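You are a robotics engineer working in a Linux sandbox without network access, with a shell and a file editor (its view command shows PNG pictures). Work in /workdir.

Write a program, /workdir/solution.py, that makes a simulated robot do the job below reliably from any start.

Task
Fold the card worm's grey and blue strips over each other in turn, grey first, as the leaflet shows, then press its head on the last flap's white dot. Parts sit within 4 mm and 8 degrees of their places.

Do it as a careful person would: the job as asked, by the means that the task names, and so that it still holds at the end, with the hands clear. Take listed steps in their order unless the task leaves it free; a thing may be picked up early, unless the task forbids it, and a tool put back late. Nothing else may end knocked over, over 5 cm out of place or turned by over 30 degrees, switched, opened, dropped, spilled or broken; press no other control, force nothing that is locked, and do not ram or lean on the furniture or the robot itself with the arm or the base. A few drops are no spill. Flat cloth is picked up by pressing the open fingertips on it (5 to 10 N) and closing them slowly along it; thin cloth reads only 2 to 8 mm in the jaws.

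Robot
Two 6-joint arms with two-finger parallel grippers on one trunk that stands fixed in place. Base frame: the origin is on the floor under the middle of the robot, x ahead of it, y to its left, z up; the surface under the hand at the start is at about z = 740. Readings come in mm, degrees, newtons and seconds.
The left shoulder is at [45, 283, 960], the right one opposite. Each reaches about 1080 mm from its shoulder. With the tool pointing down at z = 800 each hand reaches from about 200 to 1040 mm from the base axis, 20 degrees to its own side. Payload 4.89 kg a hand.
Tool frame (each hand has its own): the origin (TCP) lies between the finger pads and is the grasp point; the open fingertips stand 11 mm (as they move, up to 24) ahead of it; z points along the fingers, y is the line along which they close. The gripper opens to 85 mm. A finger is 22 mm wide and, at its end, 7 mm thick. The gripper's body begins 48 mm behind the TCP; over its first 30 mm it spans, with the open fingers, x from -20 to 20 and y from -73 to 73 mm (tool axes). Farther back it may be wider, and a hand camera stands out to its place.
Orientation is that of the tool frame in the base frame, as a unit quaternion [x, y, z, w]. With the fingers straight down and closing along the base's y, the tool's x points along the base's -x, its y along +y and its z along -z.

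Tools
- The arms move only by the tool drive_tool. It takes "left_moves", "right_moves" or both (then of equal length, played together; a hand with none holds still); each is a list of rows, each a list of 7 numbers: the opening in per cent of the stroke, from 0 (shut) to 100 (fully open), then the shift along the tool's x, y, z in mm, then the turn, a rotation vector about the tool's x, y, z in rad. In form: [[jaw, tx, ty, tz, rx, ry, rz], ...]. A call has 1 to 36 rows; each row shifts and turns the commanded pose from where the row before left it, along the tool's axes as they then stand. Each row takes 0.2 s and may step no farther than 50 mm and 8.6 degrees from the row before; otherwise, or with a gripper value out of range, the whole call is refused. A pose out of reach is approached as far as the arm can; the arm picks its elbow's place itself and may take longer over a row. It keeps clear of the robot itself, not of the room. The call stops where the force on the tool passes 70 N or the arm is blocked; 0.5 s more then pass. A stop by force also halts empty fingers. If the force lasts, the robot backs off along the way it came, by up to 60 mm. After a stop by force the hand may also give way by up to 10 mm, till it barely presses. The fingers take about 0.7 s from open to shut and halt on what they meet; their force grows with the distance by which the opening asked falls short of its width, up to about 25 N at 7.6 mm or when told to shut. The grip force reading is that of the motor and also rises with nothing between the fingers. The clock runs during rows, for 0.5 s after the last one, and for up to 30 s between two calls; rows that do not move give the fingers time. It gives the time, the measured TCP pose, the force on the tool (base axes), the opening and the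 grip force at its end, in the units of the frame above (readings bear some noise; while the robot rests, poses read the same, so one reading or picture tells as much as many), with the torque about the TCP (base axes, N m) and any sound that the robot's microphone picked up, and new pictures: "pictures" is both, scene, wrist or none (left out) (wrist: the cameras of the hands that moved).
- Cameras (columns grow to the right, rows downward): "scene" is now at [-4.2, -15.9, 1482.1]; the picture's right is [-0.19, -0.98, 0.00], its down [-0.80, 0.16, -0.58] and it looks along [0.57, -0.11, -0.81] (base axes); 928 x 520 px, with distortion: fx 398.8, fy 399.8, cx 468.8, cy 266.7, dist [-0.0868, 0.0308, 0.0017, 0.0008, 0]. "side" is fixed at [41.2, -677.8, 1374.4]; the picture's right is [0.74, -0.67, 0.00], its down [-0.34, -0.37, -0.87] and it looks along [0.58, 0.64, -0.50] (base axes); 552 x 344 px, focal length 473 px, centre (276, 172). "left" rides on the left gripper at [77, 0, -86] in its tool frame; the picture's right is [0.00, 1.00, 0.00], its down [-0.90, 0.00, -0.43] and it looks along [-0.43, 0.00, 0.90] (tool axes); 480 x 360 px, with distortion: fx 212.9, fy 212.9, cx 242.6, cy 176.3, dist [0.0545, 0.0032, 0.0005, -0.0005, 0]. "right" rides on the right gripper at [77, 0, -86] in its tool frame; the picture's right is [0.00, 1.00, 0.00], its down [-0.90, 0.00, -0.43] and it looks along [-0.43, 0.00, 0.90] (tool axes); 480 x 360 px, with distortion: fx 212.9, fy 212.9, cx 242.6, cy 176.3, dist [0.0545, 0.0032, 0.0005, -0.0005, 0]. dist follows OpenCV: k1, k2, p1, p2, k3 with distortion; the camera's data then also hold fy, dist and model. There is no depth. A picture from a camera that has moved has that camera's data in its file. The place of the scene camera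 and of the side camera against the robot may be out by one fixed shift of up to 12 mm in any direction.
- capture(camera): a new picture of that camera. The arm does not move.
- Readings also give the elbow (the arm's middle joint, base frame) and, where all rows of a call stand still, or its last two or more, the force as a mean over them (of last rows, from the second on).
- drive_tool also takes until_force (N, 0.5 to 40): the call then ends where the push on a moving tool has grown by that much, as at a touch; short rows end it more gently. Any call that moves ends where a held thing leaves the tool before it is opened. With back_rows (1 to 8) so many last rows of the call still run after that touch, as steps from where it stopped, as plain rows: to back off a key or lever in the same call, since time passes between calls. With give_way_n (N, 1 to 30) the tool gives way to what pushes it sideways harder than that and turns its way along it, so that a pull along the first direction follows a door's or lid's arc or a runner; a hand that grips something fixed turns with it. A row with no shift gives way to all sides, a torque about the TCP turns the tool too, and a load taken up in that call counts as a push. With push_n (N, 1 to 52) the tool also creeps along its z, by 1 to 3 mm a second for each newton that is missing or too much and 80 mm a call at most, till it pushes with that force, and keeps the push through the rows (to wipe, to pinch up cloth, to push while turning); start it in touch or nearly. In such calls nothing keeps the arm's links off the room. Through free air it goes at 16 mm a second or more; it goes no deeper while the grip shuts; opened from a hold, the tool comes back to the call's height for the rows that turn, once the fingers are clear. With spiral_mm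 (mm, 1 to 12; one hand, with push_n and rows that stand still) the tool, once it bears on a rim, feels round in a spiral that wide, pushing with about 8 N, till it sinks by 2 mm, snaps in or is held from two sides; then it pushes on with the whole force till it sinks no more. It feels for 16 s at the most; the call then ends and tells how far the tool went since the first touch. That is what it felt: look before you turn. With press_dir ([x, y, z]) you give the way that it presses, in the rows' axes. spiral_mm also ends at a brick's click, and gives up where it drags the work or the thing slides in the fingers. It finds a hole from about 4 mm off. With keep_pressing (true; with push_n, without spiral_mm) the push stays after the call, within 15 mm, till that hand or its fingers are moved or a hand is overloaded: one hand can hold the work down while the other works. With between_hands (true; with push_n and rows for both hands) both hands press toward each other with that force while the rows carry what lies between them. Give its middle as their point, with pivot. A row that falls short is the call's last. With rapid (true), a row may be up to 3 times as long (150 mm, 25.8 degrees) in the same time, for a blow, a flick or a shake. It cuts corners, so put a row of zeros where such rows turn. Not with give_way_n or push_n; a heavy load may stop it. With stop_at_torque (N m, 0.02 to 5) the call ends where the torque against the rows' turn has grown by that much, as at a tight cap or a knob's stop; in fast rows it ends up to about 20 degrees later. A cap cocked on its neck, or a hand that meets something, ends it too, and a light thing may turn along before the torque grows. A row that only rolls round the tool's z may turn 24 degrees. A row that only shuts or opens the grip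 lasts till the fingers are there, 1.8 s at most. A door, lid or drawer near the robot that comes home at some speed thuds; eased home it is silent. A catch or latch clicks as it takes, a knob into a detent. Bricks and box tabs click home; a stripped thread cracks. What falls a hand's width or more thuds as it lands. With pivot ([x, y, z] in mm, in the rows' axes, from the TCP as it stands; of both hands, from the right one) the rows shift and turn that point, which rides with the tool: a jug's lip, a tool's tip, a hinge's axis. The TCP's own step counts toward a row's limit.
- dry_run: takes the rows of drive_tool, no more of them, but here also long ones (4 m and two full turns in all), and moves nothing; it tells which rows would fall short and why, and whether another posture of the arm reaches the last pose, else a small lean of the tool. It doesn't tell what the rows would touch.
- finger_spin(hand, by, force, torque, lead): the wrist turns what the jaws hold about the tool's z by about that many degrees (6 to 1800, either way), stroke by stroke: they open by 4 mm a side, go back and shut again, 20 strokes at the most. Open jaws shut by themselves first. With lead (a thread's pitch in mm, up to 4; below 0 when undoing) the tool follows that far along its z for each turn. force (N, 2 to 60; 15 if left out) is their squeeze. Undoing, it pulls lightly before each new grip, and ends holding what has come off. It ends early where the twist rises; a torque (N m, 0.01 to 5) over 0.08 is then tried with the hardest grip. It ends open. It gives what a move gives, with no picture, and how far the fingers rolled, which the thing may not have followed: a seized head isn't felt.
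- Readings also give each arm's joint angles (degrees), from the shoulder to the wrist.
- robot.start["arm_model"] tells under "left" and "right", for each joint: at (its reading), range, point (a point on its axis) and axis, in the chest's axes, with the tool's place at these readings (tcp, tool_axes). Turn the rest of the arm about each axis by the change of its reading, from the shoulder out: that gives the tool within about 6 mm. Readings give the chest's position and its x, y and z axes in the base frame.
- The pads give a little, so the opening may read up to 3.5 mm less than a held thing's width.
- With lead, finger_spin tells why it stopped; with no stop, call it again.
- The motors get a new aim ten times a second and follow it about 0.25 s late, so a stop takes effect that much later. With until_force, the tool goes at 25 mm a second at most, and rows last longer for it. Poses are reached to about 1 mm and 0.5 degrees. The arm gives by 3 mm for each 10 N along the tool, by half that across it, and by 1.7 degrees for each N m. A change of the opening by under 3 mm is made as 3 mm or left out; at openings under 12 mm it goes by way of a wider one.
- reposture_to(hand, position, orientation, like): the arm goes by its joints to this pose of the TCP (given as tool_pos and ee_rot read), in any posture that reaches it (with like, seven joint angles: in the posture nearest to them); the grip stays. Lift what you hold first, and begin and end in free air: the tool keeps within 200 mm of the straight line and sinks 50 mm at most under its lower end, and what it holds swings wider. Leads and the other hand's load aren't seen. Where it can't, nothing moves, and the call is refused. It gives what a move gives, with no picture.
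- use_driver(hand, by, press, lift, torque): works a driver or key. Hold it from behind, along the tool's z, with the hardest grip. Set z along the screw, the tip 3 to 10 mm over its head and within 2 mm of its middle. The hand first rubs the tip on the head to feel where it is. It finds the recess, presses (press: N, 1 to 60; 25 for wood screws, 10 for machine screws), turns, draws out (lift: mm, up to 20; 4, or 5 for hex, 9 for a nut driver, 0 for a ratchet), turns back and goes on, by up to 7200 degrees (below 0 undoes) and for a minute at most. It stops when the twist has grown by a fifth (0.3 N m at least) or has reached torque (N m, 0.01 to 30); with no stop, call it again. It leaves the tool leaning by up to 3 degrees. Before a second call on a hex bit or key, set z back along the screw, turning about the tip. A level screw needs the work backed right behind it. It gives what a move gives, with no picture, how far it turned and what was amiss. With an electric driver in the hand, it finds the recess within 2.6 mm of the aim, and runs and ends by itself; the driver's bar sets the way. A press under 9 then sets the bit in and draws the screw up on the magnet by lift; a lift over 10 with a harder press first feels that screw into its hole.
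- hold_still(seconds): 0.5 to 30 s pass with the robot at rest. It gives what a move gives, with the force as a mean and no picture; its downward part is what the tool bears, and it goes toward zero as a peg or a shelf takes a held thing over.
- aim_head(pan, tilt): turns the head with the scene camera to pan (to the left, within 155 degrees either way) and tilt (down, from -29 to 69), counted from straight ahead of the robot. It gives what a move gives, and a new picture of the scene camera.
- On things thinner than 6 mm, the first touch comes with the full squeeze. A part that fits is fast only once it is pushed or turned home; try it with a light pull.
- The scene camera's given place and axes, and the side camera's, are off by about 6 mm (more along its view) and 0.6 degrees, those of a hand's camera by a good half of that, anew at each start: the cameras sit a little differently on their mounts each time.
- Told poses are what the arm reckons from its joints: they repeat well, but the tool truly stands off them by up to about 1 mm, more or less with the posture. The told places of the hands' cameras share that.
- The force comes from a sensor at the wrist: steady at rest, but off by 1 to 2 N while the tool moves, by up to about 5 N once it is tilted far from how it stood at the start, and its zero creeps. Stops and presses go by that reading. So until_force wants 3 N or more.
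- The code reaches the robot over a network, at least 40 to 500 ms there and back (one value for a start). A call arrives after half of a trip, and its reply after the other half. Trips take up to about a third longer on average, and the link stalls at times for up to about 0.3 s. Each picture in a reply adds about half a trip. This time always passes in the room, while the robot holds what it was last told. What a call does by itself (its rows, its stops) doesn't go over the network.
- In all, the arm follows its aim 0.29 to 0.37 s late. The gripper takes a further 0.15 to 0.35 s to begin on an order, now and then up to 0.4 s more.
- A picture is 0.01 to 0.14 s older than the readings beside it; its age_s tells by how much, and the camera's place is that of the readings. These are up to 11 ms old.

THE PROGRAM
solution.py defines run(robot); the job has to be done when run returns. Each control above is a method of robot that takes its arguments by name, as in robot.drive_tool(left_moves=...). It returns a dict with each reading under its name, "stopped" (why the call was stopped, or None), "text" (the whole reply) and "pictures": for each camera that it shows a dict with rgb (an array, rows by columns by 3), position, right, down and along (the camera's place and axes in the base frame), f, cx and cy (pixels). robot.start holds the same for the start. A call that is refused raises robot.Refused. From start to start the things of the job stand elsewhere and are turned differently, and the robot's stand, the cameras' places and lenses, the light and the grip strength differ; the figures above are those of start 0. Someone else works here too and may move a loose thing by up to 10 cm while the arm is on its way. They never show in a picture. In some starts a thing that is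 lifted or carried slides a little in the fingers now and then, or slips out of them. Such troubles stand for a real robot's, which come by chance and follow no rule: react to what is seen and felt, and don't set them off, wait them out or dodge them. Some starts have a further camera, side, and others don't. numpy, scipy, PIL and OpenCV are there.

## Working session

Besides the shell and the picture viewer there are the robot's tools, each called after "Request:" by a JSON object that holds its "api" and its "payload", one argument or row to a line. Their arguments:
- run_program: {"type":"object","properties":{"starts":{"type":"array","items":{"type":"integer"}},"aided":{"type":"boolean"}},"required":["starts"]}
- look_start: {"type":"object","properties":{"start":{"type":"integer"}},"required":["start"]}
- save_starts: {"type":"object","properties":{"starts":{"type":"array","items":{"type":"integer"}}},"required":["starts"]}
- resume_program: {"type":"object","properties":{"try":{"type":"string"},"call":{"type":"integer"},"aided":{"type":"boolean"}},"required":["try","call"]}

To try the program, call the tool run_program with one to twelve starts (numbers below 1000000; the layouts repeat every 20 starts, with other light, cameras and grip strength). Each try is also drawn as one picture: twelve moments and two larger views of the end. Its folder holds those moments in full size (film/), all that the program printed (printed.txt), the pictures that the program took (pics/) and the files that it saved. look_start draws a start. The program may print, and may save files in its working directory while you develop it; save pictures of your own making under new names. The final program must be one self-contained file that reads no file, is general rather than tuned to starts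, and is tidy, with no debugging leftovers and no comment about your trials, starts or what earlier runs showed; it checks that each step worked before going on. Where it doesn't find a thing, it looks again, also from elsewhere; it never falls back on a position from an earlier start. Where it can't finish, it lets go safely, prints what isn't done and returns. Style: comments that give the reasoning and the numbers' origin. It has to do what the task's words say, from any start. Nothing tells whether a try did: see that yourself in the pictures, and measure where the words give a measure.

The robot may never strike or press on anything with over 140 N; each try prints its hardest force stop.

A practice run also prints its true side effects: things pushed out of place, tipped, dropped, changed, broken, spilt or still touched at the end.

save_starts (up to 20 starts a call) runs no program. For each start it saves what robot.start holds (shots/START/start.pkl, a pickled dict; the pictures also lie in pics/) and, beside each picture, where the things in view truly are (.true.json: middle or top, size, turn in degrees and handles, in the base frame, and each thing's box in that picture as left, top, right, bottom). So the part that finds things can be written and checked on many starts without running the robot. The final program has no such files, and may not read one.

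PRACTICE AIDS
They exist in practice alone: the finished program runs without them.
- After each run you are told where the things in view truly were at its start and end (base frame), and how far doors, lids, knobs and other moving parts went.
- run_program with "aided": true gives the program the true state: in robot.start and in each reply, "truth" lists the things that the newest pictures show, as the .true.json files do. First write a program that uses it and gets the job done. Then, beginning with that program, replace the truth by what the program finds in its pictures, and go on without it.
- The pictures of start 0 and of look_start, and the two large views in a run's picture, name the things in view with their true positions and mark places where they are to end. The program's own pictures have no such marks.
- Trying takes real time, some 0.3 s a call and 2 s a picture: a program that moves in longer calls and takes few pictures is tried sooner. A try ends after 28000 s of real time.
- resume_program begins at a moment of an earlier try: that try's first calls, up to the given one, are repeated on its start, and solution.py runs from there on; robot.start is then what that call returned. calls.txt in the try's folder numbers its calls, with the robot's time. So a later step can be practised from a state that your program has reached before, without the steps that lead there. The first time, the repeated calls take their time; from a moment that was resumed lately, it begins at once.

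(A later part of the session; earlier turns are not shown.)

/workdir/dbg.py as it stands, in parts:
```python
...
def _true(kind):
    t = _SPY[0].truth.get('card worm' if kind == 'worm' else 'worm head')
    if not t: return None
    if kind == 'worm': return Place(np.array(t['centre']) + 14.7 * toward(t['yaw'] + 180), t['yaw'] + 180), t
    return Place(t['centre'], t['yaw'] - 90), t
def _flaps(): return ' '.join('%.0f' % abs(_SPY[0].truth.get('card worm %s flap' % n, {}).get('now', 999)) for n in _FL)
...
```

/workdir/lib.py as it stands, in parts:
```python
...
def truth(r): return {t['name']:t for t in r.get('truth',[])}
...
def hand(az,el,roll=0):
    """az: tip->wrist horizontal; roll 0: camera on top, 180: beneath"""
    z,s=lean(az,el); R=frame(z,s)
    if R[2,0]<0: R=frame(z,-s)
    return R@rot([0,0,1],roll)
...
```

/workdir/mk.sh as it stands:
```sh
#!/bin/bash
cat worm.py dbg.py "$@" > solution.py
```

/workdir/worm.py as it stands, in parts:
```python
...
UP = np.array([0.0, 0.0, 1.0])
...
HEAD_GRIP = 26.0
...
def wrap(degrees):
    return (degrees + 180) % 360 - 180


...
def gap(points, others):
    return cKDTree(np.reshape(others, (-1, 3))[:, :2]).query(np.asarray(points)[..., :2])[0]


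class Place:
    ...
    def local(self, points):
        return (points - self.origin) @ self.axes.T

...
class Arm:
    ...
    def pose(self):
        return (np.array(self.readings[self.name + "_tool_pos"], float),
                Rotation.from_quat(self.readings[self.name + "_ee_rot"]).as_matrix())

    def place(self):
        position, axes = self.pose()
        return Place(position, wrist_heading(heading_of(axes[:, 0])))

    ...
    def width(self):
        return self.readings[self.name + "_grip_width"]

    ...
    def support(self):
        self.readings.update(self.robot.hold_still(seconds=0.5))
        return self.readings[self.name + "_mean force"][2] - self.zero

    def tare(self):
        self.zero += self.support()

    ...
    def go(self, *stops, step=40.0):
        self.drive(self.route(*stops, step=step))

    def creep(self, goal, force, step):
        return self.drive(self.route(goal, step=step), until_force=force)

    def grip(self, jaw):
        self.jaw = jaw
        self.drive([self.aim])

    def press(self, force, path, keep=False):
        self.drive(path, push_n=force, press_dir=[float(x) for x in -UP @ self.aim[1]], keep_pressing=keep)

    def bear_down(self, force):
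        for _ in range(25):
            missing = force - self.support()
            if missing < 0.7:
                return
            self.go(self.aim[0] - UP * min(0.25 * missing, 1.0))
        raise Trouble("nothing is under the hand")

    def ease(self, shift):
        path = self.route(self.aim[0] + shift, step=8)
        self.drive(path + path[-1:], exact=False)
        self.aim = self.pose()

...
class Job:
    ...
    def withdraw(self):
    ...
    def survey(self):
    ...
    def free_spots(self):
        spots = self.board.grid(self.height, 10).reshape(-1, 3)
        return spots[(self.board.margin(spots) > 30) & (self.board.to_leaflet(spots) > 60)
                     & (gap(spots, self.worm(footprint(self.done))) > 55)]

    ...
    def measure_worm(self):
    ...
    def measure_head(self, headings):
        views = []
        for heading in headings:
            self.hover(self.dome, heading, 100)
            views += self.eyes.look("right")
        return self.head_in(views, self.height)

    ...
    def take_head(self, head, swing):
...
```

Request:
{"api": "resume_program", "payload": {
  "try": "025_start18",
  "call": 279
}}

```text
start 18: the program ran to its end; ended at 594 s after 1 calls; force stops 1, the hardest at 70 N; side effects: worm card blue3 is still touched; picture: runs/028_start18/film.png
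truly, at the start (base frame, mm): card worm middle [404.0, -134.0, 762.0], turned -105.0 degrees; worm head middle [264.0, 77.0, 772.0], turned -113.0 degrees; concertina leaflet middle [634.0, -64.0, 882.0], turned -91.0 degrees; card worm last grey flap middle [456.0, 64.0, 766.0], turned to -0.0 degrees (shut -180.0, open 0.0); card worm third grey flap middle [442.0, 11.0, 769.0], turned to -0.0 degrees (shut 180.0, open 0.0); blue tape gun middle [564.0, 277.0, 769.0], turned 5.0 degrees; card worm second grey flap middle [431.0, -32.0, 771.0], turned to -0.7 degrees (shut -180.0, open 0.0); concertina project board middle [475.0, -61.0, 744.0], turned -91.0 degrees; card worm first grey flap middle [419.0, -76.0, 773.0], turned to -2.2 degrees (shut 180.0, open 0.0); card worm first blue flap middle [364.0, -108.0, 773.0], turned to -0.6 degrees (shut 180.0, open 0.0); card worm second blue flap middle [321.0, -97.0, 773.0], turned to -0.0 degrees (shut -180.0, open 0.0); card worm third blue flap middle [265.0, -82.0, 772.0], turned to -0.0 degrees (shut 180.0, open 0.0)
truly, at the end (base frame, mm): card worm middle [380.0, -10.0, 762.0], turned -44.0 degrees; worm head middle [338.0, -238.0, 772.0], turned -113.0 degrees; card worm third grey flap middle [370.0, 0.0, 783.0], turned to 180.7 degrees (shut 180.0, open 0.0); card worm second blue flap middle [370.0, 0.0, 781.0], turned to -181.6 degrees (shut -180.0, open 0.0); card worm second grey flap middle [370.0, 0.0, 779.0], turned to -180.9 degrees (shut -180.0, open 0.0); card worm first blue flap middle [370.0, 1.0, 777.0], turned to 180.7 degrees (shut 180.0, open 0.0); card worm first grey flap middle [370.0, 0.0, 775.0], turned to 180.8 degrees (shut 180.0, open 0.0); card worm third blue flap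 middle [379.0, 9.0, 785.0], turned to 180.8 degrees (shut 180.0, open 0.0); card worm last grey flap middle [405.0, -34.0, 803.0], turned to -38.5 degrees (shut -180.0, open 0.0); concertina project board middle [475.0, -61.0, 744.0], turned -91.0 degrees; concertina leaflet middle [634.0, -64.0, 882.0], turned -91.0 degrees; blue tape gun middle [564.0, 277.0, 769.0], turned 5.0 degrees
truly, parts that move: card worm last grey flap turns from -180 (shut) to 0 (open) degrees: -0 at the start, -70.2 to 0.1 on the way, -38.5 at the end; card worm third grey flap turns from 180 (shut) to 0 (open) degrees: -0 at the start, -1.6 to 181.3 on the way, 180.7 at the end; card worm second grey flap turns from -180 (shut) to 0 (open) degrees: -0.7 at the start, -181 to 2 on the way, -180.9 at the end; card worm first grey flap turns from 180 (shut) to 0 (open) degrees: -2.2 at the start, -2.2 to 184 on the way, 180.8 at the end; card worm first blue flap turns from 180 (shut) to 0 (open) degrees: -0.6 at the start, -0.7 to 181 on the way, 180.7 at the end; card worm second blue flap turns from -180 (shut) to 0 (open) degrees: -0 at the start, -181.8 to 0.7 on the way, -181.6 at the end; card worm third blue flap turns from 180 (shut) to 0 (open) degrees: -0 at the start, -0.3 to 180.9 on the way, 180.8 at the end; brown carton right bottom flap turns from 90 (shut) to 0 (open) degrees: -0 at the start, -0 to -0 on the way, -0 at the end
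['left_tool_pos: [421.2, -25.4, 870.0]', 'left_ft_force: [0.6, -0.4, -2.3]', 'left_grip_width: 85.3', 'left_finger_force: 0.1', 'right_tool_pos: [342.8, -12.9, 804.7]', 'right_ft_force: [0.0, -0.1, 13.2]', 'right_grip_width: 0.0', 'right_finger_force: 32.0', 'chest position: [-0.2, -0.2, 959.8]', 'stops so far: 1, the hardest at 70 N']
None ['left_tool_pos: [420.8, -25.9, 870.8]', 'left_ft_force: [0.7, -0.3, -2.6]', 'left_mean force: [0.65, -0.33, -2.47]', 'left_grip_width: 0.0', 'left_finger_force: 35.1', 'right_tool_pos: [342.8, -12.9, 804.7]', 'right_ft_force: [0.4, 0.3, 12.9]', 'right_mean force: [0.02, 0.27, 12.84]', 'right_grip_width: 0.0', 'right_finger_force: 31.8', 'chest position: [-0.2, -0.2, 959.8]', 'stops so far: 1, the hardest at 70 N']
```

```bash
cd /workdir && cat > solution.py <<'E'
def run(robot):
    print(robot.start['stopped'], [l for l in robot.start['text'].split('\n') if 'stop' in l or 'force' in l or 'pos' in l])
E
sed -n '/^13[0-4] /p' runs/026_start18/trace.txt | sed 's/stopped in row[^|]*|/S|/' | cut -c1-230
```

```text
130 270.6 drive_tool drive<stand_by<turn_flap<fold left_moves,right_moves | None | L [419.0, 51.6, 879.9] [0.2, -0.3, -1.5] w0.0 | R [319.1, -51.8, 880.3] [0.4, -0.1, 0.0] w0.0 | None
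131 272.2 drive_tool drive<drive<go<turn_flap right_moves | None | L [419.0, 51.7, 879.8] [0.3, -0.4, -1.4] w0.0 | R [335.4, -19.6, 840.4] [0.3, -0.3, 1.3] w0.0 | None
132 273.8 drive_tool drive<drive<go<hold right_moves | None | L [419.0, 51.7, 879.8] [0.4, -0.5, -1.7] w0.0 | R [342.8, -12.5, 809.1] [-0.1, 0.1, 1.0] w0.0 | None
133 276.3 drive_tool drive<drive<creep<hold right_moves,until_force=4 | S| L [418.9, 51.6, 879.8] [0.4, -0.3, -1.4] w0.0 | R [343.0, -12.7, 798.2] [0.2, 0.2, 1.0] w0.0 | None
134 278.9 drive_tool drive<drive<press<hold right_moves,push_n=14,keep_pressing=True | None | L [418.9, 51.6, 879.9] [0.4, -0.5, -1.7] w0.0 | R [342.9, -12.7, 798.1] [0.4, 0.5, 12.2] w0.0 | [0.18, 0.22, 12.43]
```

Request:
{"api": "resume_program", "payload": {
  "try": "025_start18",
  "call": 131
}}

```text
start 18: the program ran to its end; ended at 274 s after 0 calls; force stops 1, the hardest at 70 N; side effects: none; picture: runs/029_start18/film.png
truly, at the start (base frame, mm): card worm middle [404.0, -134.0, 762.0], turned -105.0 degrees; worm head middle [264.0, 77.0, 772.0], turned -113.0 degrees; concertina leaflet middle [634.0, -64.0, 882.0], turned -91.0 degrees; card worm last grey flap middle [456.0, 64.0, 766.0], turned to -0.0 degrees (shut -180.0, open 0.0); card worm third grey flap middle [442.0, 11.0, 769.0], turned to -0.0 degrees (shut 180.0, open 0.0); blue tape gun middle [564.0, 277.0, 769.0], turned 5.0 degrees; card worm second grey flap middle [431.0, -32.0, 771.0], turned to -0.7 degrees (shut -180.0, open 0.0); concertina project board middle [475.0, -61.0, 744.0], turned -91.0 degrees; card worm first grey flap middle [419.0, -76.0, 773.0], turned to -2.2 degrees (shut 180.0, open 0.0); card worm first blue flap middle [364.0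, -108.0, 773.0], turned to -0.6 degrees (shut 180.0, open 0.0); card worm second blue flap middle [321.0, -97.0, 773.0], turned to -0.0 degrees (shut -180.0, open 0.0); card worm third blue flap middle [265.0, -82.0, 772.0], turned to -0.0 degrees (shut 180.0, open 0.0)
truly, at the end (base frame, mm): card worm middle [379.0, -10.0, 762.0], turned -44.0 degrees; worm head middle [338.0, -238.0, 772.0], turned -113.0 degrees; card worm first blue flap middle [368.0, 0.0, 779.0], turned to 177.4 degrees (shut 180.0, open 0.0); card worm first grey flap middle [368.0, 0.0, 774.0], turned to 184.0 degrees (shut 180.0, open 0.0); card worm second grey flap middle [400.0, -31.0, 770.0], turned to 2.0 degrees (shut -180.0, open 0.0); card worm third blue flap middle [440.0, 73.0, 783.0], turned to 0.0 degrees (shut 180.0, open 0.0); card worm second blue flap middle [400.0, 32.0, 781.0], turned to 0.5 degrees (shut -180.0, open 0.0); card worm third grey flap middle [432.0, -62.0, 765.0], turned to 0.5 degrees (shut 180.0, open 0.0); concertina project board middle [475.0, -61.0, 744.0], turned -91.0 degrees; card worm last grey flap middle [471.0, -100.0, 759.0], turned to 0.0 degrees (shut -180.0, open 0.0); concertina leaflet middle [634.0, -64.0, 882.0], turned -91.0 degrees; blue tape gun middle [564.0, 277.0, 769.0], turned 5.0 degrees
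truly, parts that move: card worm last grey flap turns from -180 (shut) to 0 (open) degrees: -0 at the start, -0 to -0 on the way, 0 at the end; card worm third grey flap turns from 180 (shut) to 0 (open) degrees: -0 at the start, -0 to 0.5 on the way, 0.5 at the end; card worm second grey flap turns from -180 (shut) to 0 (open) degrees: -0.7 at the start, -0.8 to 2 on the way, 2 at the end; card worm first grey flap turns from 180 (shut) to 0 (open) degrees: -2.2 at the start, -2.2 to 184 on the way, 184 at the end; card worm first blue flap turns from 180 (shut) to 0 (open) degrees: -0.6 at the start, -0.7 to 180.9 on the way, 177.4 at the end; card worm second blue flap turns from -180 (shut) to 0 (open) degrees: -0 at the start, -0.9 to 0.7 on the way, 0.5 at the end; card worm third blue flap turns from 180 (shut) to 0 (open) degrees: -0 at the start, -0 to -0 on the way, 0 at the end; brown carton right bottom flap turns from 90 (shut) to 0 (open) degrees: -0 at the start, -0 to -0 on the way, -0 at the end
None ['left_tool_pos: [417.5, 52.2, 880.0]', 'left_ft_force: [0.2, -0.2, -1.1]', 'left_finger_force: 34.2', 'right_tool_pos: [334.9, -20.1, 840.0]', 'right_ft_force: [-0.2, 0.7, 0.9]', 'right_finger_force: 31.2', 'chest position: [-0.1, -0.2, 959.8]', 'stops so far: 1, the hardest at 70 N']
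```

```bash
cd /workdir && sed -n '/^1[0-9] /p;/^[2-5][0-9] /p' runs/026_start18/trace.txt | sed 's/stopped in row[^|]*|/S|/; s/| L [^|]*|/|/' | grep -v capture | cut -c1-170
```

```text
10 23.8 hold_still look<measure_worm<calibrate<retry seconds=0.5 | None | R [402.3, -83.7, 858.9] [0.2, 0.2, 0.2] w85.3 | [0.25, 0.2, 0.21]
13 30.7 drive_tool drive<drive<hover<measure_worm right_moves | None | R [402.1, -173.3, 858.2] [0.1, 0.3, -0.6] w85.3 | None
14 32.0 hold_still look<measure_worm<calibrate<retry seconds=0.5 | None | R [402.2, -173.2, 858.3] [0.2, 0.2, -0.4] w85.3 | [0.01, 0.31, -0.38]
17 37.6 drive_tool drive<park<survey<arrange left_moves,right_moves | None | R [379.7, -400.7, 1000.0] [0.0, 0.7, -0.3] w85.3 | None
18 38.9 hold_still look<survey<arrange<retry seconds=0.5 | None | R [379.9, -400.6, 1000.0] [-0.1, 0.7, -0.4] w85.3 | [-0.09, 0.71, -0.43]
20 43.7 drive_tool drive<drive<hover<measure_head right_moves | None | R [300.2, 101.3, 879.4] [0.3, 0.0, 0.3] w85.3 | None
21 44.9 drive_tool drive<drive<hover<measure_head right_moves | None | R [300.7, 101.4, 849.8] [0.1, 0.0, 0.6] w85.3 | None
22 46.2 hold_still look<measure_head<move_head<arrange seconds=0.5 | None | R [300.9, 101.4, 849.8] [0.1, 0.0, 0.4] w85.3 | [0.22, 0.18, 0.41]
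24 48.2 drive_tool drive<drive<take_head<move_head right_moves | None | R [264.4, 76.1, 827.6] [0.2, 0.5, 0.2] w64.5 | None
25 49.5 hold_still support<tare<take_head<move_head seconds=0.5 | None | R [264.4, 76.3, 827.5] [0.3, 0.5, 0.0] w64.5 | [0.28, 0.65, 0.04]
26 53.1 drive_tool drive<drive<creep<take_head right_moves,until_force=5 | None | R [263.7, 76.6, 775.3] [0.2, -0.2, 0.3] w64.5 | None
27 55.5 drive_tool drive<drive<grip<take_head right_moves | None | R [263.7, 76.6, 775.4] [-0.1, 0.0, 0.3] w40.5 | [0.09, -0.11, 0.31]
28 56.9 hold_still look<take_head<move_head<arrange seconds=0.5 | None | R [263.7, 76.6, 775.4] [0.1, -0.1, 0.2] w40.5 | [0.05, -0.09, 0.32]
30 62.2 drive_tool drive<drive<go<move_head right_moves | None | R [338.6, -238.5, 815.3] [0.0, 0.2, -1.0] w40.5 | None
31 63.6 drive_tool drive<drive<go<put_head_down right_moves | None | R [338.9, -238.4, 787.7] [0.6, 0.3, -0.5] w40.5 | None
32 66.2 drive_tool drive<drive<creep<put_head_down right_moves,until_force=3 | None | R [338.9, -238.3, 775.8] [-0.2, 0.1, -0.6] w40.5 | None
33 67.8 drive_tool drive<drive<grip<put_head_down right_moves | None | R [338.8, -238.3, 775.8] [0.5, -0.2, -0.2] w64.0 | [0.32, 0.25, 0.12]
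34 70.8 drive_tool drive<drive<ease<put_head_down right_moves | None | R [338.3, -238.2, 845.6] [0.4, -0.1, -0.5] w64.0 | None
35 72.9 drive_tool drive<park<survey<arrange left_moves,right_moves | None | R [380.1, -399.9, 1000.0] [0.6, 0.3, -0.9] w85.3 | None
36 74.3 hold_still look<survey<arrange<retry seconds=0.5 | None | R [380.5, -400.0, 1000.0] [0.3, 0.3, -0.7] w85.3 | [0.34, 0.27, -0.49]
38 78.1 drive_tool drive<drive<hover<move_worm right_moves | None | R [409.2, -117.0, 879.0] [-0.3, -0.4, -0.1] w85.3 | None
39 79.5 drive_tool drive<drive<hover<move_worm right_moves | None | R [409.8, -118.2, 838.1] [-0.1, -0.1, -0.1] w85.3 | None
40 80.8 hold_still look<move_worm<arrange<retry seconds=0.5 | None | R [409.5, -118.0, 837.8] [-0.3, 0.6, 0.3] w85.3 | [-0.29, 0.29, 0.16]
43 83.9 drive_tool drive<drive<go<move_worm right_moves | None | R [397.8, -160.6, 812.9] [-0.2, 0.1, -0.1] w85.3 | None
44 87.3 drive_tool drive<drive<creep<move_worm right_moves,until_force=5 | None | R [398.2, -160.6, 768.7] [-0.1, -0.8, -0.1] w85.3 | None
45 89.7 drive_tool drive<drive<grip<move_worm right_moves | None | R [398.1, -160.6, 769.0] [-0.6, -1.1, 2.2] w72.1 | [-0.43, -0.76, 1.8]
46 93.9 drive_tool drive<drive<go<move_worm right_moves | None | R [397.0, -29.7, 772.2] [0.0, -0.2, -0.9] w72.1 | None
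47 95.7 drive_tool drive<drive<creep<move_worm right_moves,until_force=3 | None | R [396.9, -30.2, 768.9] [-0.4, 0.1, -0.1] w72.1 | None
48 97.3 drive_tool drive<drive<grip<move_worm right_moves | None | R [396.9, -30.1, 767.8] [0.4, -0.1, 0.0] w85.3 | [0.1, -0.08, 0.48]
49 101.0 drive_tool drive<drive<ease<move_worm right_moves | None | R [396.4, -30.4, 858.7] [-0.1, -0.2, -0.4] w85.3 | None
50 105.6 drive_tool drive<park<survey<arrange left_moves,right_moves | None | R [380.8, -399.5, 999.1] [-0.3, 0.2, 0.1] w85.3 | None
51 106.9 hold_still look<survey<arrange<retry seconds=0.5 | None | R [380.9, -399.4, 999.1] [-0.1, 0.4, 0.4] w85.3 | [-0.18, 0.27, 0.18]
53 111.2 drive_tool drive<drive<hover<measure_worm right_moves | None | R [365.8, 45.4, 878.4] [-0.4, -0.3, -0.1] w85.3 | None
54 112.4 drive_tool drive<drive<hover<measure_worm right_moves | None | R [366.2, 44.9, 858.6] [0.1, 0.4, 0.1] w85.3 | None
55 113.7 hold_still look<measure_worm<arrange<retry seconds=0.5 | None | R [366.3, 44.9, 858.4] [-0.3, 0.5, 0.0] w85.3 | [-0.3, 0.19, 0.19]
58 120.6 drive_tool drive<drive<hover<measure_worm right_moves | None | R [366.0, -45.3, 858.6] [0.0, 0.6, -0.4] w85.3 | None
59 121.9 hold_still look<measure_worm<arrange<retry seconds=0.5 | None | R [366.0, -45.2, 858.5] [-0.2, 0.3, -0.4] w85.3 | [-0.26, 0.48, -0.4]
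```

Request:
{"api": "resume_program", "payload": {
  "try": "025_start18",
  "call": 60
}}

```text
start 18: the program ran to its end; ended at 123 s after 0 calls; force stops 1, the hardest at 70 N; side effects: none; picture: runs/030_start18/film.png
truly, at the start (base frame, mm): card worm middle [404.0, -134.0, 762.0], turned -105.0 degrees; worm head middle [264.0, 77.0, 772.0], turned -113.0 degrees; concertina leaflet middle [634.0, -64.0, 882.0], turned -91.0 degrees; card worm last grey flap middle [456.0, 64.0, 766.0], turned to -0.0 degrees (shut -180.0, open 0.0); card worm third grey flap middle [442.0, 11.0, 769.0], turned to -0.0 degrees (shut 180.0, open 0.0); blue tape gun middle [564.0, 277.0, 769.0], turned 5.0 degrees; card worm second grey flap middle [431.0, -32.0, 771.0], turned to -0.7 degrees (shut -180.0, open 0.0); concertina project board middle [475.0, -61.0, 744.0], turned -91.0 degrees; card worm first grey flap middle [419.0, -76.0, 773.0], turned to -2.2 degrees (shut 180.0, open 0.0); card worm first blue flap middle [364.0, -108.0, 773.0], turned to -0.6 degrees (shut 180.0, open 0.0); card worm second blue flap middle [321.0, -97.0, 773.0], turned to -0.0 degrees (shut -180.0, open 0.0); card worm third blue flap middle [265.0, -82.0, 772.0], turned to -0.0 degrees (shut 180.0, open 0.0)
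truly, at the end (base frame, mm): card worm middle [377.0, -10.0, 762.0], turned -45.0 degrees; worm head middle [338.0, -238.0, 772.0], turned -113.0 degrees; card worm first blue flap middle [334.0, -31.0, 773.0], turned to -0.7 degrees (shut 180.0, open 0.0); card worm second blue flap middle [302.0, -63.0, 773.0], turned to -0.1 degrees (shut -180.0, open 0.0); card worm first grey flap middle [335.0, 32.0, 773.0], turned to -2.2 degrees (shut 180.0, open 0.0); card worm third blue flap middle [262.0, -103.0, 772.0], turned to -0.0 degrees (shut 180.0, open 0.0); card worm second grey flap middle [303.0, 64.0, 771.0], turned to -0.8 degrees (shut -180.0, open 0.0); concertina project board middle [475.0, -61.0, 744.0], turned -91.0 degrees; card worm third grey flap middle [271.0, 96.0, 769.0], turned to -0.0 degrees (shut 180.0, open 0.0); card worm last grey flap middle [233.0, 135.0, 766.0], turned to -0.0 degrees (shut -180.0, open 0.0); concertina leaflet middle [634.0, -64.0, 882.0], turned -91.0 degrees; brown carton right bottom flap middle [450.0, 485.0, 745.0], turned to -0.0 degrees (shut 90.0, open 0.0); brown carton back bottom flap middle [446.0, 520.0, 752.0], turned to 0.0 degrees (shut 90.0, open 0.0); brown carton right wall middle [540.0, 485.0, 745.0], turned to 2.0 degrees (shut 90.0, open 0.0); brown carton back wall middle [540.0, 520.0, 752.0], turned to 178.0 degrees (shut 90.0, open 0.0); blue tape gun middle [564.0, 277.0, 769.0], turned 5.0 degrees
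truly, parts that move: card worm last grey flap turns from -180 (shut) to 0 (open) degrees: -0 at the start, -0 to -0 on the way, -0 at the end; card worm third grey flap turns from 180 (shut) to 0 (open) degrees: -0 at the start, -0 to -0 on the way, -0 at the end; card worm second grey flap turns from -180 (shut) to 0 (open) degrees: -0.7 at the start, -0.8 to -0.7 on the way, -0.8 at the end; card worm first grey flap turns from 180 (shut) to 0 (open) degrees: -2.2 at the start, -2.2 to -2.2 on the way, -2.2 at the end; card worm first blue flap turns from 180 (shut) to 0 (open) degrees: -0.6 at the start, -0.7 to -0.6 on the way, -0.7 at the end; card worm second blue flap turns from -180 (shut) to 0 (open) degrees: -0 at the start, -0.1 to -0 on the way, -0.1 at the end; card worm third blue flap turns from 180 (shut) to 0 (open) degrees: -0 at the start, -0 to -0 on the way, -0 at the end; brown carton right bottom flap turns from 90 (shut) to 0 (open) degrees: -0 at the start, -0 to -0 on the way, -0 at the end
None []
```

Request:
{"api": "resume_program", "payload": {
  "try": "025_start18",
  "call": 6
}}

```text
start 18: the program ran to its end; ended at 15 s after 0 calls; force stops 1, the hardest at 70 N; side effects: none; picture: runs/031_start18/film.png
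truly, at the start (base frame, mm): card worm middle [404.0, -134.0, 762.0], turned -105.0 degrees; worm head middle [264.0, 77.0, 772.0], turned -113.0 degrees; concertina leaflet middle [634.0, -64.0, 882.0], turned -91.0 degrees; card worm last grey flap middle [456.0, 64.0, 766.0], turned to -0.0 degrees (shut -180.0, open 0.0); card worm third grey flap middle [442.0, 11.0, 769.0], turned to -0.0 degrees (shut 180.0, open 0.0); blue tape gun middle [564.0, 277.0, 769.0], turned 5.0 degrees; card worm second grey flap middle [431.0, -32.0, 771.0], turned to -0.7 degrees (shut -180.0, open 0.0); concertina project board middle [475.0, -61.0, 744.0], turned -91.0 degrees; card worm first grey flap middle [419.0, -76.0, 773.0], turned to -2.2 degrees (shut 180.0, open 0.0); card worm first blue flap middle [364.0, -108.0, 773.0], turned to -0.6 degrees (shut 180.0, open 0.0); card worm second blue flap middle [321.0, -97.0, 773.0], turned to -0.0 degrees (shut -180.0, open 0.0); card worm third blue flap middle [265.0, -82.0, 772.0], turned to -0.0 degrees (shut 180.0, open 0.0)
truly, at the end (base frame, mm): card worm middle [404.0, -134.0, 762.0], turned -105.0 degrees; worm head middle [264.0, 77.0, 772.0], turned -113.0 degrees; card worm second blue flap middle [321.0, -97.0, 773.0], turned to -0.0 degrees (shut -180.0, open 0.0); card worm third blue flap middle [265.0, -82.0, 772.0], turned to -0.0 degrees (shut 180.0, open 0.0); card worm first blue flap middle [364.0, -108.0, 773.0], turned to -0.6 degrees (shut 180.0, open 0.0); card worm first grey flap middle [419.0, -76.0, 773.0], turned to -2.2 degrees (shut 180.0, open 0.0); card worm second grey flap middle [431.0, -32.0, 771.0], turned to -0.7 degrees (shut -180.0, open 0.0); concertina project board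 middle [475.0, -61.0, 744.0], turned -91.0 degrees; brown carton right bottom flap middle [450.0, 485.0, 745.0], turned to -0.0 degrees (shut 90.0, open 0.0); brown carton back bottom flap middle [446.0, 520.0, 752.0], turned to 0.0 degrees (shut 90.0, open 0.0); card worm third grey flap middle [442.0, 11.0, 769.0], turned to -0.0 degrees (shut 180.0, open 0.0); brown carton right wall middle [540.0, 485.0, 745.0], turned to 2.0 degrees (shut 90.0, open 0.0); brown carton back wall middle [540.0, 520.0, 752.0], turned to 178.0 degrees (shut 90.0, open 0.0); blue tape gun middle [564.0, 277.0, 769.0], turned 5.0 degrees; card worm last grey flap middle [456.0, 64.0, 766.0], turned to -0.0 degrees (shut -180.0, open 0.0); brown carton right top flap middle [630.0, 485.0, 745.0], turned to -0.0 degrees (shut 90.0, open 0.0)
truly, parts that move: card worm last grey flap turns from -180 (shut) to 0 (open) degrees: -0 at the start, -0 to -0 on the way, -0 at the end; card worm third grey flap turns from 180 (shut) to 0 (open) degrees: -0 at the start, -0 to -0 on the way, -0 at the end; card worm second grey flap turns from -180 (shut) to 0 (open) degrees: -0.7 at the start, -0.7 to -0.7 on the way, -0.7 at the end; card worm first grey flap turns from 180 (shut) to 0 (open) degrees: -2.2 at the start, -2.2 to -2.2 on the way, -2.2 at the end; card worm first blue flap turns from 180 (shut) to 0 (open) degrees: -0.6 at the start, -0.6 to -0.6 on the way, -0.6 at the end; card worm second blue flap turns from -180 (shut) to 0 (open) degrees: -0 at the start, -0 to -0 on the way, -0 at the end; card worm third blue flap turns from 180 (shut) to 0 (open) degrees: -0 at the start, -0 to -0 on the way, -0 at the end; brown carton right bottom flap turns from 90 (shut) to 0 (open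) degrees: -0 at the start, -0 to -0 on the way, -0 at the end
stopped in row 16 (right hand): the force on the tool passed its limit at 70 N (the readings are from after the stop); the commanded pose is now the measured one ['left_tool_pos: [380.3, 399.8, 1000.2]', 'left_ft_force: [0.5, -0.4, 0.3]', 'left_finger_force: 0.0', 'right_tool_pos: [261.7, -226.1, 773.0]', 'right_ft_force: [-0.9, -0.5, -0.2]', 'right_finger_force: 34.6', 'chest position: [0.1, -0.1, 959.8]', 'stops so far: 1, the hardest at 70 N', 'stopped in row 16 (right hand): the force on the tool passed its limit at 70 N (the readings are from after the stop); the commanded pose is now the measured one']
```

```bash
cd /workdir
cat > g2.py <<'E'
SAVE = False
def MAIN(robot):
    job = Job(robot); arm = job.right; arm.jaw = 0
    def show(tag):
        robot.capture(camera='scene'); t = robot.truth; W, H = _true('worm'), _true('head')
        stuck = t['card worm']['centre'][2] > 764
        print(tag, 'STUCK' if stuck else 'no', t['card worm']['tilt'], 'head', np.round(W[0].local(H[0].origin)[:2], 1), H[1]['tilt'], H[1]['foot_top_z'], _flaps()[-7:])
        return stuck
    top = arm.aim[0].copy(); arm.tare(); show('start'); print(robot.truth['worm head'])
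    def trial(F, T, off=(0, 0, 0), tilt=None):
        axes = arm.aim[1]
        arm.go(top + off, step=2); arm.go(top + off - 2 * UP, step=1)
        arm.bear_down(F); f = arm.support(); z = arm.pose()[0][2]; robot.hold_still(seconds=T)
        arm.go(top + off + 9 * UP, step=1.5)
        if show('F%.1f T%.1f off%s z%.1f' % (f, T, off[:2], z)):
            arm.go(top + off - 2 * UP, step=1.5); arm.bear_down(14); arm.go(top + off + 9 * UP, step=1.5); show('     after 14 N')
    for t in TRIALS: trial(*t)
TRIALS = [(5, 3), (5, 3), (3, .5), (3, .5), (5, .5), (7, .5), (7, 3), (4, 6), (9, 1), (12, 1), (5, 1, (3, 0, 0)), (5, 1, (-3, 0, 0)), (5, 1, (0, 3, 0)), (5, 1, (0, -3, 0)), (5, 1), (5, 1)]
_verdict = lambda: None
E
./mk.sh g2.py
```

```text
(no output)
```

Request:
{"api": "resume_program", "payload": {
  "try": "026_start18",
  "call": 332,
  "aided": true
}}

```text
start 18: the program ran to its end; ended at 1210 s after 360 calls; force stops 0; side effects: worm head is still touched; picture: runs/032_start18/film.png
truly, at the start (base frame, mm): card worm middle [404.0, -134.0, 762.0], turned -105.0 degrees; worm head middle [264.0, 77.0, 772.0], turned -113.0 degrees; concertina leaflet middle [634.0, -64.0, 882.0], turned -91.0 degrees; card worm last grey flap middle [456.0, 64.0, 766.0], turned to -0.0 degrees (shut -180.0, open 0.0); card worm third grey flap middle [442.0, 11.0, 769.0], turned to -0.0 degrees (shut 180.0, open 0.0); blue tape gun middle [564.0, 277.0, 769.0], turned 5.0 degrees; card worm second grey flap middle [431.0, -32.0, 771.0], turned to -0.7 degrees (shut -180.0, open 0.0); concertina project board middle [475.0, -61.0, 744.0], turned -91.0 degrees; card worm first grey flap middle [419.0, -76.0, 773.0], turned to -2.2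 degrees (shut 180.0, open 0.0); card worm first blue flap middle [364.0, -108.0, 773.0], turned to -0.6 degrees (shut 180.0, open 0.0); card worm second blue flap middle [321.0, -97.0, 773.0], turned to -0.0 degrees (shut -180.0, open 0.0); card worm third blue flap middle [265.0, -82.0, 772.0], turned to -0.0 degrees (shut 180.0, open 0.0)
truly, at the end (base frame, mm): card worm middle [382.0, -10.0, 762.0], turned -44.0 degrees; worm head middle [372.0, 1.0, 820.0], turned -45.0 degrees; card worm last grey flap middle [365.0, 6.0, 795.0], turned to -171.7 degrees (shut -180.0, open 0.0); card worm third blue flap middle [381.0, 9.0, 789.0], turned to 176.6 degrees (shut 180.0, open 0.0); card worm third grey flap middle [372.0, 0.0, 786.0], turned to 176.8 degrees (shut 180.0, open 0.0); card worm second blue flap middle [372.0, 0.0, 784.0], turned to -176.9 degrees (shut -180.0, open 0.0); card worm second grey flap middle [372.0, 0.0, 781.0], turned to -177.7 degrees (shut -180.0, open 0.0); card worm first blue flap middle [372.0, 0.0, 778.0], turned to 178.5 degrees (shut 180.0, open 0.0); card worm first grey flap middle [372.0, 0.0, 776.0], turned to 179.3 degrees (shut 180.0, open 0.0); concertina project board middle [476.0, -61.0, 744.0], turned -91.0 degrees; concertina leaflet middle [634.0, -64.0, 882.0], turned -91.0 degrees; brown carton right bottom flap middle [450.0, 485.0, 745.0], turned to -0.0 degrees (shut 90.0, open 0.0); brown carton back bottom flap middle [446.0, 520.0, 752.0], turned to 0.0 degrees (shut 90.0, open 0.0); brown carton right wall middle [540.0, 485.0, 745.0], turned to 2.0 degrees (shut 90.0, open 0.0); brown carton back wall middle [540.0, 520.0, 752.0], turned to 178.0 degrees (shut 90.0, open 0.0); blue tape gun middle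 [564.0, 277.0, 769.0], turned 5.0 degrees
truly, parts that move: card worm last grey flap turns from -180 (shut) to 0 (open) degrees: -0 at the start, -181.8 to 0.1 on the way, -171.7 at the end; card worm third grey flap turns from 180 (shut) to 0 (open) degrees: -0 at the start, -0.8 to 181.3 on the way, 176.8 at the end; card worm second grey flap turns from -180 (shut) to 0 (open) degrees: -0.7 at the start, -181 to 1.7 on the way, -177.7 at the end; card worm first grey flap turns from 180 (shut) to 0 (open) degrees: -2.2 at the start, -2.2 to 184 on the way, 179.3 at the end; card worm first blue flap turns from 180 (shut) to 0 (open) degrees: -0.6 at the start, -0.7 to 181 on the way, 178.5 at the end; card worm second blue flap turns from -180 (shut) to 0 (open) degrees: -0 at the start, -181.8 to 0.7 on the way, -176.9 at the end; card worm third blue flap turns from 180 (shut) to 0 (open) degrees: -0 at the start, -0 to 180.9 on the way, 176.6 at the end; brown carton right bottom flap turns from 90 (shut) to 0 (open) degrees: -0 at the start, -0 to -0 on the way, -0 at the end
start no 0 head [ 0.9 -0.3] 0 [791.0, 837.0] 178 179
{'name': 'worm head', 'centre': [371.0, 0.0, 814.0], 'size': [42.0, 42.0, 46.0], 'yaw': -44.0, 'tilt': 0, 'foot_top_z': [791.0, 837.0]}
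F5.9 T3.0 off(0, 0) z813.0 no 0 head [0.2 0.4] 0 [800.0, 847.0] 176 167
F5.6 T3.0 off(0, 0) z812.8 no 0 head [0.2 0.4] 0 [800.0, 847.0] 176 167
F2.7 T0.5 off(0, 0) z812.9 no 0 head [0.2 0.4] 0 [800.0, 847.0] 176 167
F3.3 T0.5 off(0, 0) z813.2 STUCK 6 head [ 3.7 -0.3] 0 [800.0, 846.0] 176 172
     after 14 N no 0 head [0.9 1.1] 0 [800.0, 847.0] 176 167
F5.6 T0.5 off(0, 0) z813.0 STUCK 6 head [4.4 0.4] 0 [800.0, 847.0] 176 172
     after 14 N no 0 head [ 0.9 -0.3] 0 [799.0, 846.0] 176 168
F8.3 T0.5 off(0, 0) z812.8 no 0 head [0.2 0.4] 0 [799.0, 846.0] 176 168
F8.3 T3.0 off(0, 0) z813.1 no 0 head [ 0.1 -1. ] 0 [799.0, 846.0] 176 168
F5.5 T6.0 off(0, 0) z812.9 no 0 head [ 0.9 -0.3] 0 [799.0, 846.0] 176 168
F8.4 T1.0 off(0, 0) z813.0 no 0 head [ 0.9 -0.3] 0 [798.0, 845.0] 176 169
F13.4 T1.0 off(0, 0) z812.9 no 0 head [0.9 1.1] 0 [798.0, 845.0] 176 170
F6.0 T1.0 off(3, 0) z813.3 no 0 head [-1.3 -0.9] 0 [798.0, 845.0] 176 169
F5.5 T1.0 off(-3, 0) z813.2 STUCK 5 head [4.4 1.8] 0 [798.0, 845.0] 176 173
     after 14 N no 0 head [2.3 2.5] 0 [798.0, 845.0] 176 170
F5.7 T1.0 off(0, 3) z813.3 no 0 head [ 2.2 -1.7] 0 [797.0, 844.0] 176 171
F5.9 T1.0 off(0, -3) z813.3 STUCK 4 head [0.9 1.1] 0 [797.0, 844.0] 176 174
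     after 14 N no 0 head [-2.6  1.9] 0 [797.0, 844.0] 176 170
F5.3 T1.0 off(0, 0) z813.3 STUCK 4 head [ 3. -1.] 0 [797.0, 844.0] 176 175
     after 14 N no 0 head [ 0.1 -1. ] 1 [796.0, 843.0] 177 172
F5.5 T1.0 off(0, 0) z813.4 STUCK 4 head [ 3. -1.] 0 [797.0, 843.0] 176 175
     after 14 N no 0 head [ 0.1 -1. ] 1 [796.0, 843.0] 177 172
```

```bash
cd /workdir
cat > g3.py <<'E'
SAVE = False
def MAIN(robot):
    job = Job(robot); arm = job.right; arm.jaw = 0
    rng = np.random.default_rng(1)
    def stuck():
        robot.capture(camera='scene'); return robot.truth['card worm']['centre'][2] > 763.5
    top = arm.pose()[0].copy()
    def to(p, step): arm.ease(np.zeros(3)); arm.go(p, step=step)
    for n in range(30):
        to(top, 2); arm.tare(); arm.go(top - 2 * UP, step=1); seq = []
        if n % 3 < 2:
            goal = (2.5, 3.0, 3.3)[n // 3 % 3]
            for i in range(30):
                arm.go(np.r_[top[:2] + rng.uniform(-.5, .5, 2), arm.aim[0][2] - (0.25 if not seq or seq[-1] > 0.5 else 0.5)])
                seq.append(round(arm.support(), 1))
                if seq[-1] >= goal: break
            robot.hold_still(seconds=1)
        else:
            arm.go(top - 3 * UP, step=1)
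            F = (3, 4, 5)[n // 3 % 3]
            arm.press(F, [arm.aim] * 15); seq = ['push', F, round(arm.support(), 1)]
        to(top + 9 * UP, 1.5); s = stuck()
        print('STUCK' if s else 'no   ', *[x for x in seq if isinstance(x, str) or x > 1.2])
        while s:
            to(top - 2 * UP, 1.5); arm.bear_down(14); to(top + 9 * UP, 1.5); s = stuck()
            if s: print('   still stuck after 14')
_verdict = lambda: None
E
./mk.sh g3.py
```

```text
(no output)
```

Request:
{"api": "resume_program", "payload": {
  "try": "026_start18",
  "call": 332,
  "aided": true
}}

```text
start 18: the program ran to its end; ended at 2034 s after 962 calls; force stops 0; side effects: worm head is still touched; picture: runs/033_start18/film.png
truly, at the start (base frame, mm): card worm middle [404.0, -134.0, 762.0], turned -105.0 degrees; worm head middle [264.0, 77.0, 772.0], turned -113.0 degrees; concertina leaflet middle [634.0, -64.0, 882.0], turned -91.0 degrees; card worm last grey flap middle [456.0, 64.0, 766.0], turned to -0.0 degrees (shut -180.0, open 0.0); card worm third grey flap middle [442.0, 11.0, 769.0], turned to -0.0 degrees (shut 180.0, open 0.0); blue tape gun middle [564.0, 277.0, 769.0], turned 5.0 degrees; card worm second grey flap middle [431.0, -32.0, 771.0], turned to -0.7 degrees (shut -180.0, open 0.0); concertina project board middle [475.0, -61.0, 744.0], turned -91.0 degrees; card worm first grey flap middle [419.0, -76.0, 773.0], turned to -2.2 degrees (shut 180.0, open 0.0); card worm first blue flap middle [364.0, -108.0, 773.0], turned to -0.6 degrees (shut 180.0, open 0.0); card worm second blue flap middle [321.0, -97.0, 773.0], turned to -0.0 degrees (shut -180.0, open 0.0); card worm third blue flap middle [265.0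, -82.0, 772.0], turned to -0.0 degrees (shut 180.0, open 0.0)
truly, at the end (base frame, mm): card worm middle [382.0, -14.0, 762.0], turned -45.0 degrees; worm head middle [371.0, 0.0, 820.0], turned -46.0 degrees; card worm last grey flap middle [366.0, 3.0, 795.0], turned to -171.8 degrees (shut -180.0, open 0.0); card worm third blue flap middle [381.0, 6.0, 789.0], turned to 176.6 degrees (shut 180.0, open 0.0); card worm third grey flap middle [372.0, -3.0, 786.0], turned to 176.8 degrees (shut 180.0, open 0.0); card worm second blue flap middle [372.0, -3.0, 784.0], turned to -176.9 degrees (shut -180.0, open 0.0); card worm second grey flap middle [372.0, -3.0, 781.0], turned to -177.7 degrees (shut -180.0, open 0.0); card worm first blue flap middle [372.0, -3.0, 778.0], turned to 178.5 degrees (shut 180.0, open 0.0); card worm first grey flap middle [372.0, -3.0, 776.0], turned to 179.3 degrees (shut 180.0, open 0.0); concertina project board middle [476.0, -60.0, 744.0], turned -91.0 degrees; concertina leaflet middle [634.0, -64.0, 882.0], turned -91.0 degrees; brown carton right bottom flap middle [450.0, 485.0, 745.0], turned to -0.0 degrees (shut 90.0, open 0.0); brown carton back bottom flap middle [446.0, 520.0, 752.0], turned to 0.0 degrees (shut 90.0, open 0.0); brown carton right wall middle [540.0, 485.0, 745.0], turned to 2.0 degrees (shut 90.0, open 0.0); brown carton back wall middle [540.0, 520.0, 752.0], turned to 178.0 degrees (shut 90.0, open 0.0); blue tape gun middle [564.0, 277.0, 769.0], turned 5.0 degrees
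truly, parts that move: card worm last grey flap turns from -180 (shut) to 0 (open) degrees: -0 at the start, -181.9 to -0 on the way, -171.8 at the end; card worm third grey flap turns from 180 (shut) to 0 (open) degrees: -0 at the start, -0 to 181.2 on the way, 176.8 at the end; card worm second grey flap turns from -180 (shut) to 0 (open) degrees: -0.7 at the start, -180.9 to -0.7 on the way, -177.7 at the end; card worm first grey flap turns from 180 (shut) to 0 (open) degrees: -2.2 at the start, -2.2 to 180.8 on the way, 179.3 at the end; card worm first blue flap turns from 180 (shut) to 0 (open) degrees: -0.6 at the start, -0.6 to 180.9 on the way, 178.5 at the end; card worm second blue flap turns from -180 (shut) to 0 (open) degrees: -0 at the start, -181.7 to -0 on the way, -176.9 at the end; card worm third blue flap turns from 180 (shut) to 0 (open) degrees: -0 at the start, -0 to 180.9 on the way, 176.6 at the end; brown carton right bottom flap turns from 90 (shut) to 0 (open) degrees: -0 at the start, -0 to -0 on the way, -0 at the end
STUCK 2.8
   still stuck after 14
STUCK 1.9 3.6
no    push 3 2.9
STUCK 3.2
no    2.3 3.1
no    push 4 5.4
STUCK 3.6
no    2.9 2.5 3.2 2.6 5.5
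STUCK push 5 4.9
no    1.9 2.0 2.7
STUCK 1.6 1.6 1.6 4.1
no    push 3 3.7
STUCK 2.5 2.5 2.5 2.6 4.4
no    1.4 1.3 3.3
STUCK push 4 5.3
no    2.8 3.0 3.1 5.2
STUCK 2.8 2.8 2.9 2.9 5.9
STUCK push 5 3.5
STUCK 2.9
STUCK 2.1 3.6
STUCK push 3 3.1
STUCK 2.4 2.4 3.7
no    2.8 2.9 3.0
STUCK push 4 3.4
STUCK 2.8 3.6
no    2.8 2.8 2.9 2.9 2.9 5.5
STUCK push 5 3.7
STUCK 1.4 1.4 1.4 3.1
STUCK 3.1
no    push 3 3.6
```

```bash
cd /workdir
cat > s1.py <<'E'
QUIET = ('tips', 'fit', 'head width', 'leaf width', 'held', 'hold', 'crease', 'worm', 'angle', 'board', 'head'); SAVE = True
def MAIN(robot):
    job = Job(robot); arm = job.right; rng = np.random.default_rng(0)
    job.survey(); job.measure_worm()
    def rel():
        robot.capture(camera='right'); H = _true('head'); hand = arm.place()
        return np.r_[hand.local(H[0].origin), wrap(H[0].heading - hand.heading), H[1]['tilt'], arm.width()]
    for n in range(6):
        try:
            spots = job.free_spots(); spots = spots[(gap(spots, job.dome) > 120) & (gap(spots, job.dome) < 220)]; spot = spots[rng.integers(len(spots))]
            head = job.take_head(job.measure_head([215]), 0); a = rel()
            arm.go(arm.aim[0] + 60 * UP, spot + (HEAD_GRIP + 60) * UP, step=20); b = rel()
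            d = b - a; print(n, 'ok' if np.abs(d).max() < 1.6 else np.round(d, 1))
            arm.go(spot + (HEAD_GRIP + 15) * UP, step=20); arm.creep(spot + HEAD_GRIP * UP, 3, 0.7); arm.grip(75); arm.ease(70 * UP); job.dome = spot
        except Trouble as t:
            robot.capture(camera='scene'); print(n, robot.n, 'TROUBLE', str(t)[:120], robot.truth['worm head']); job.withdraw(); job.survey()
_verdict = lambda: None
E
./mk.sh s1.py
```

```text
(no output)
```

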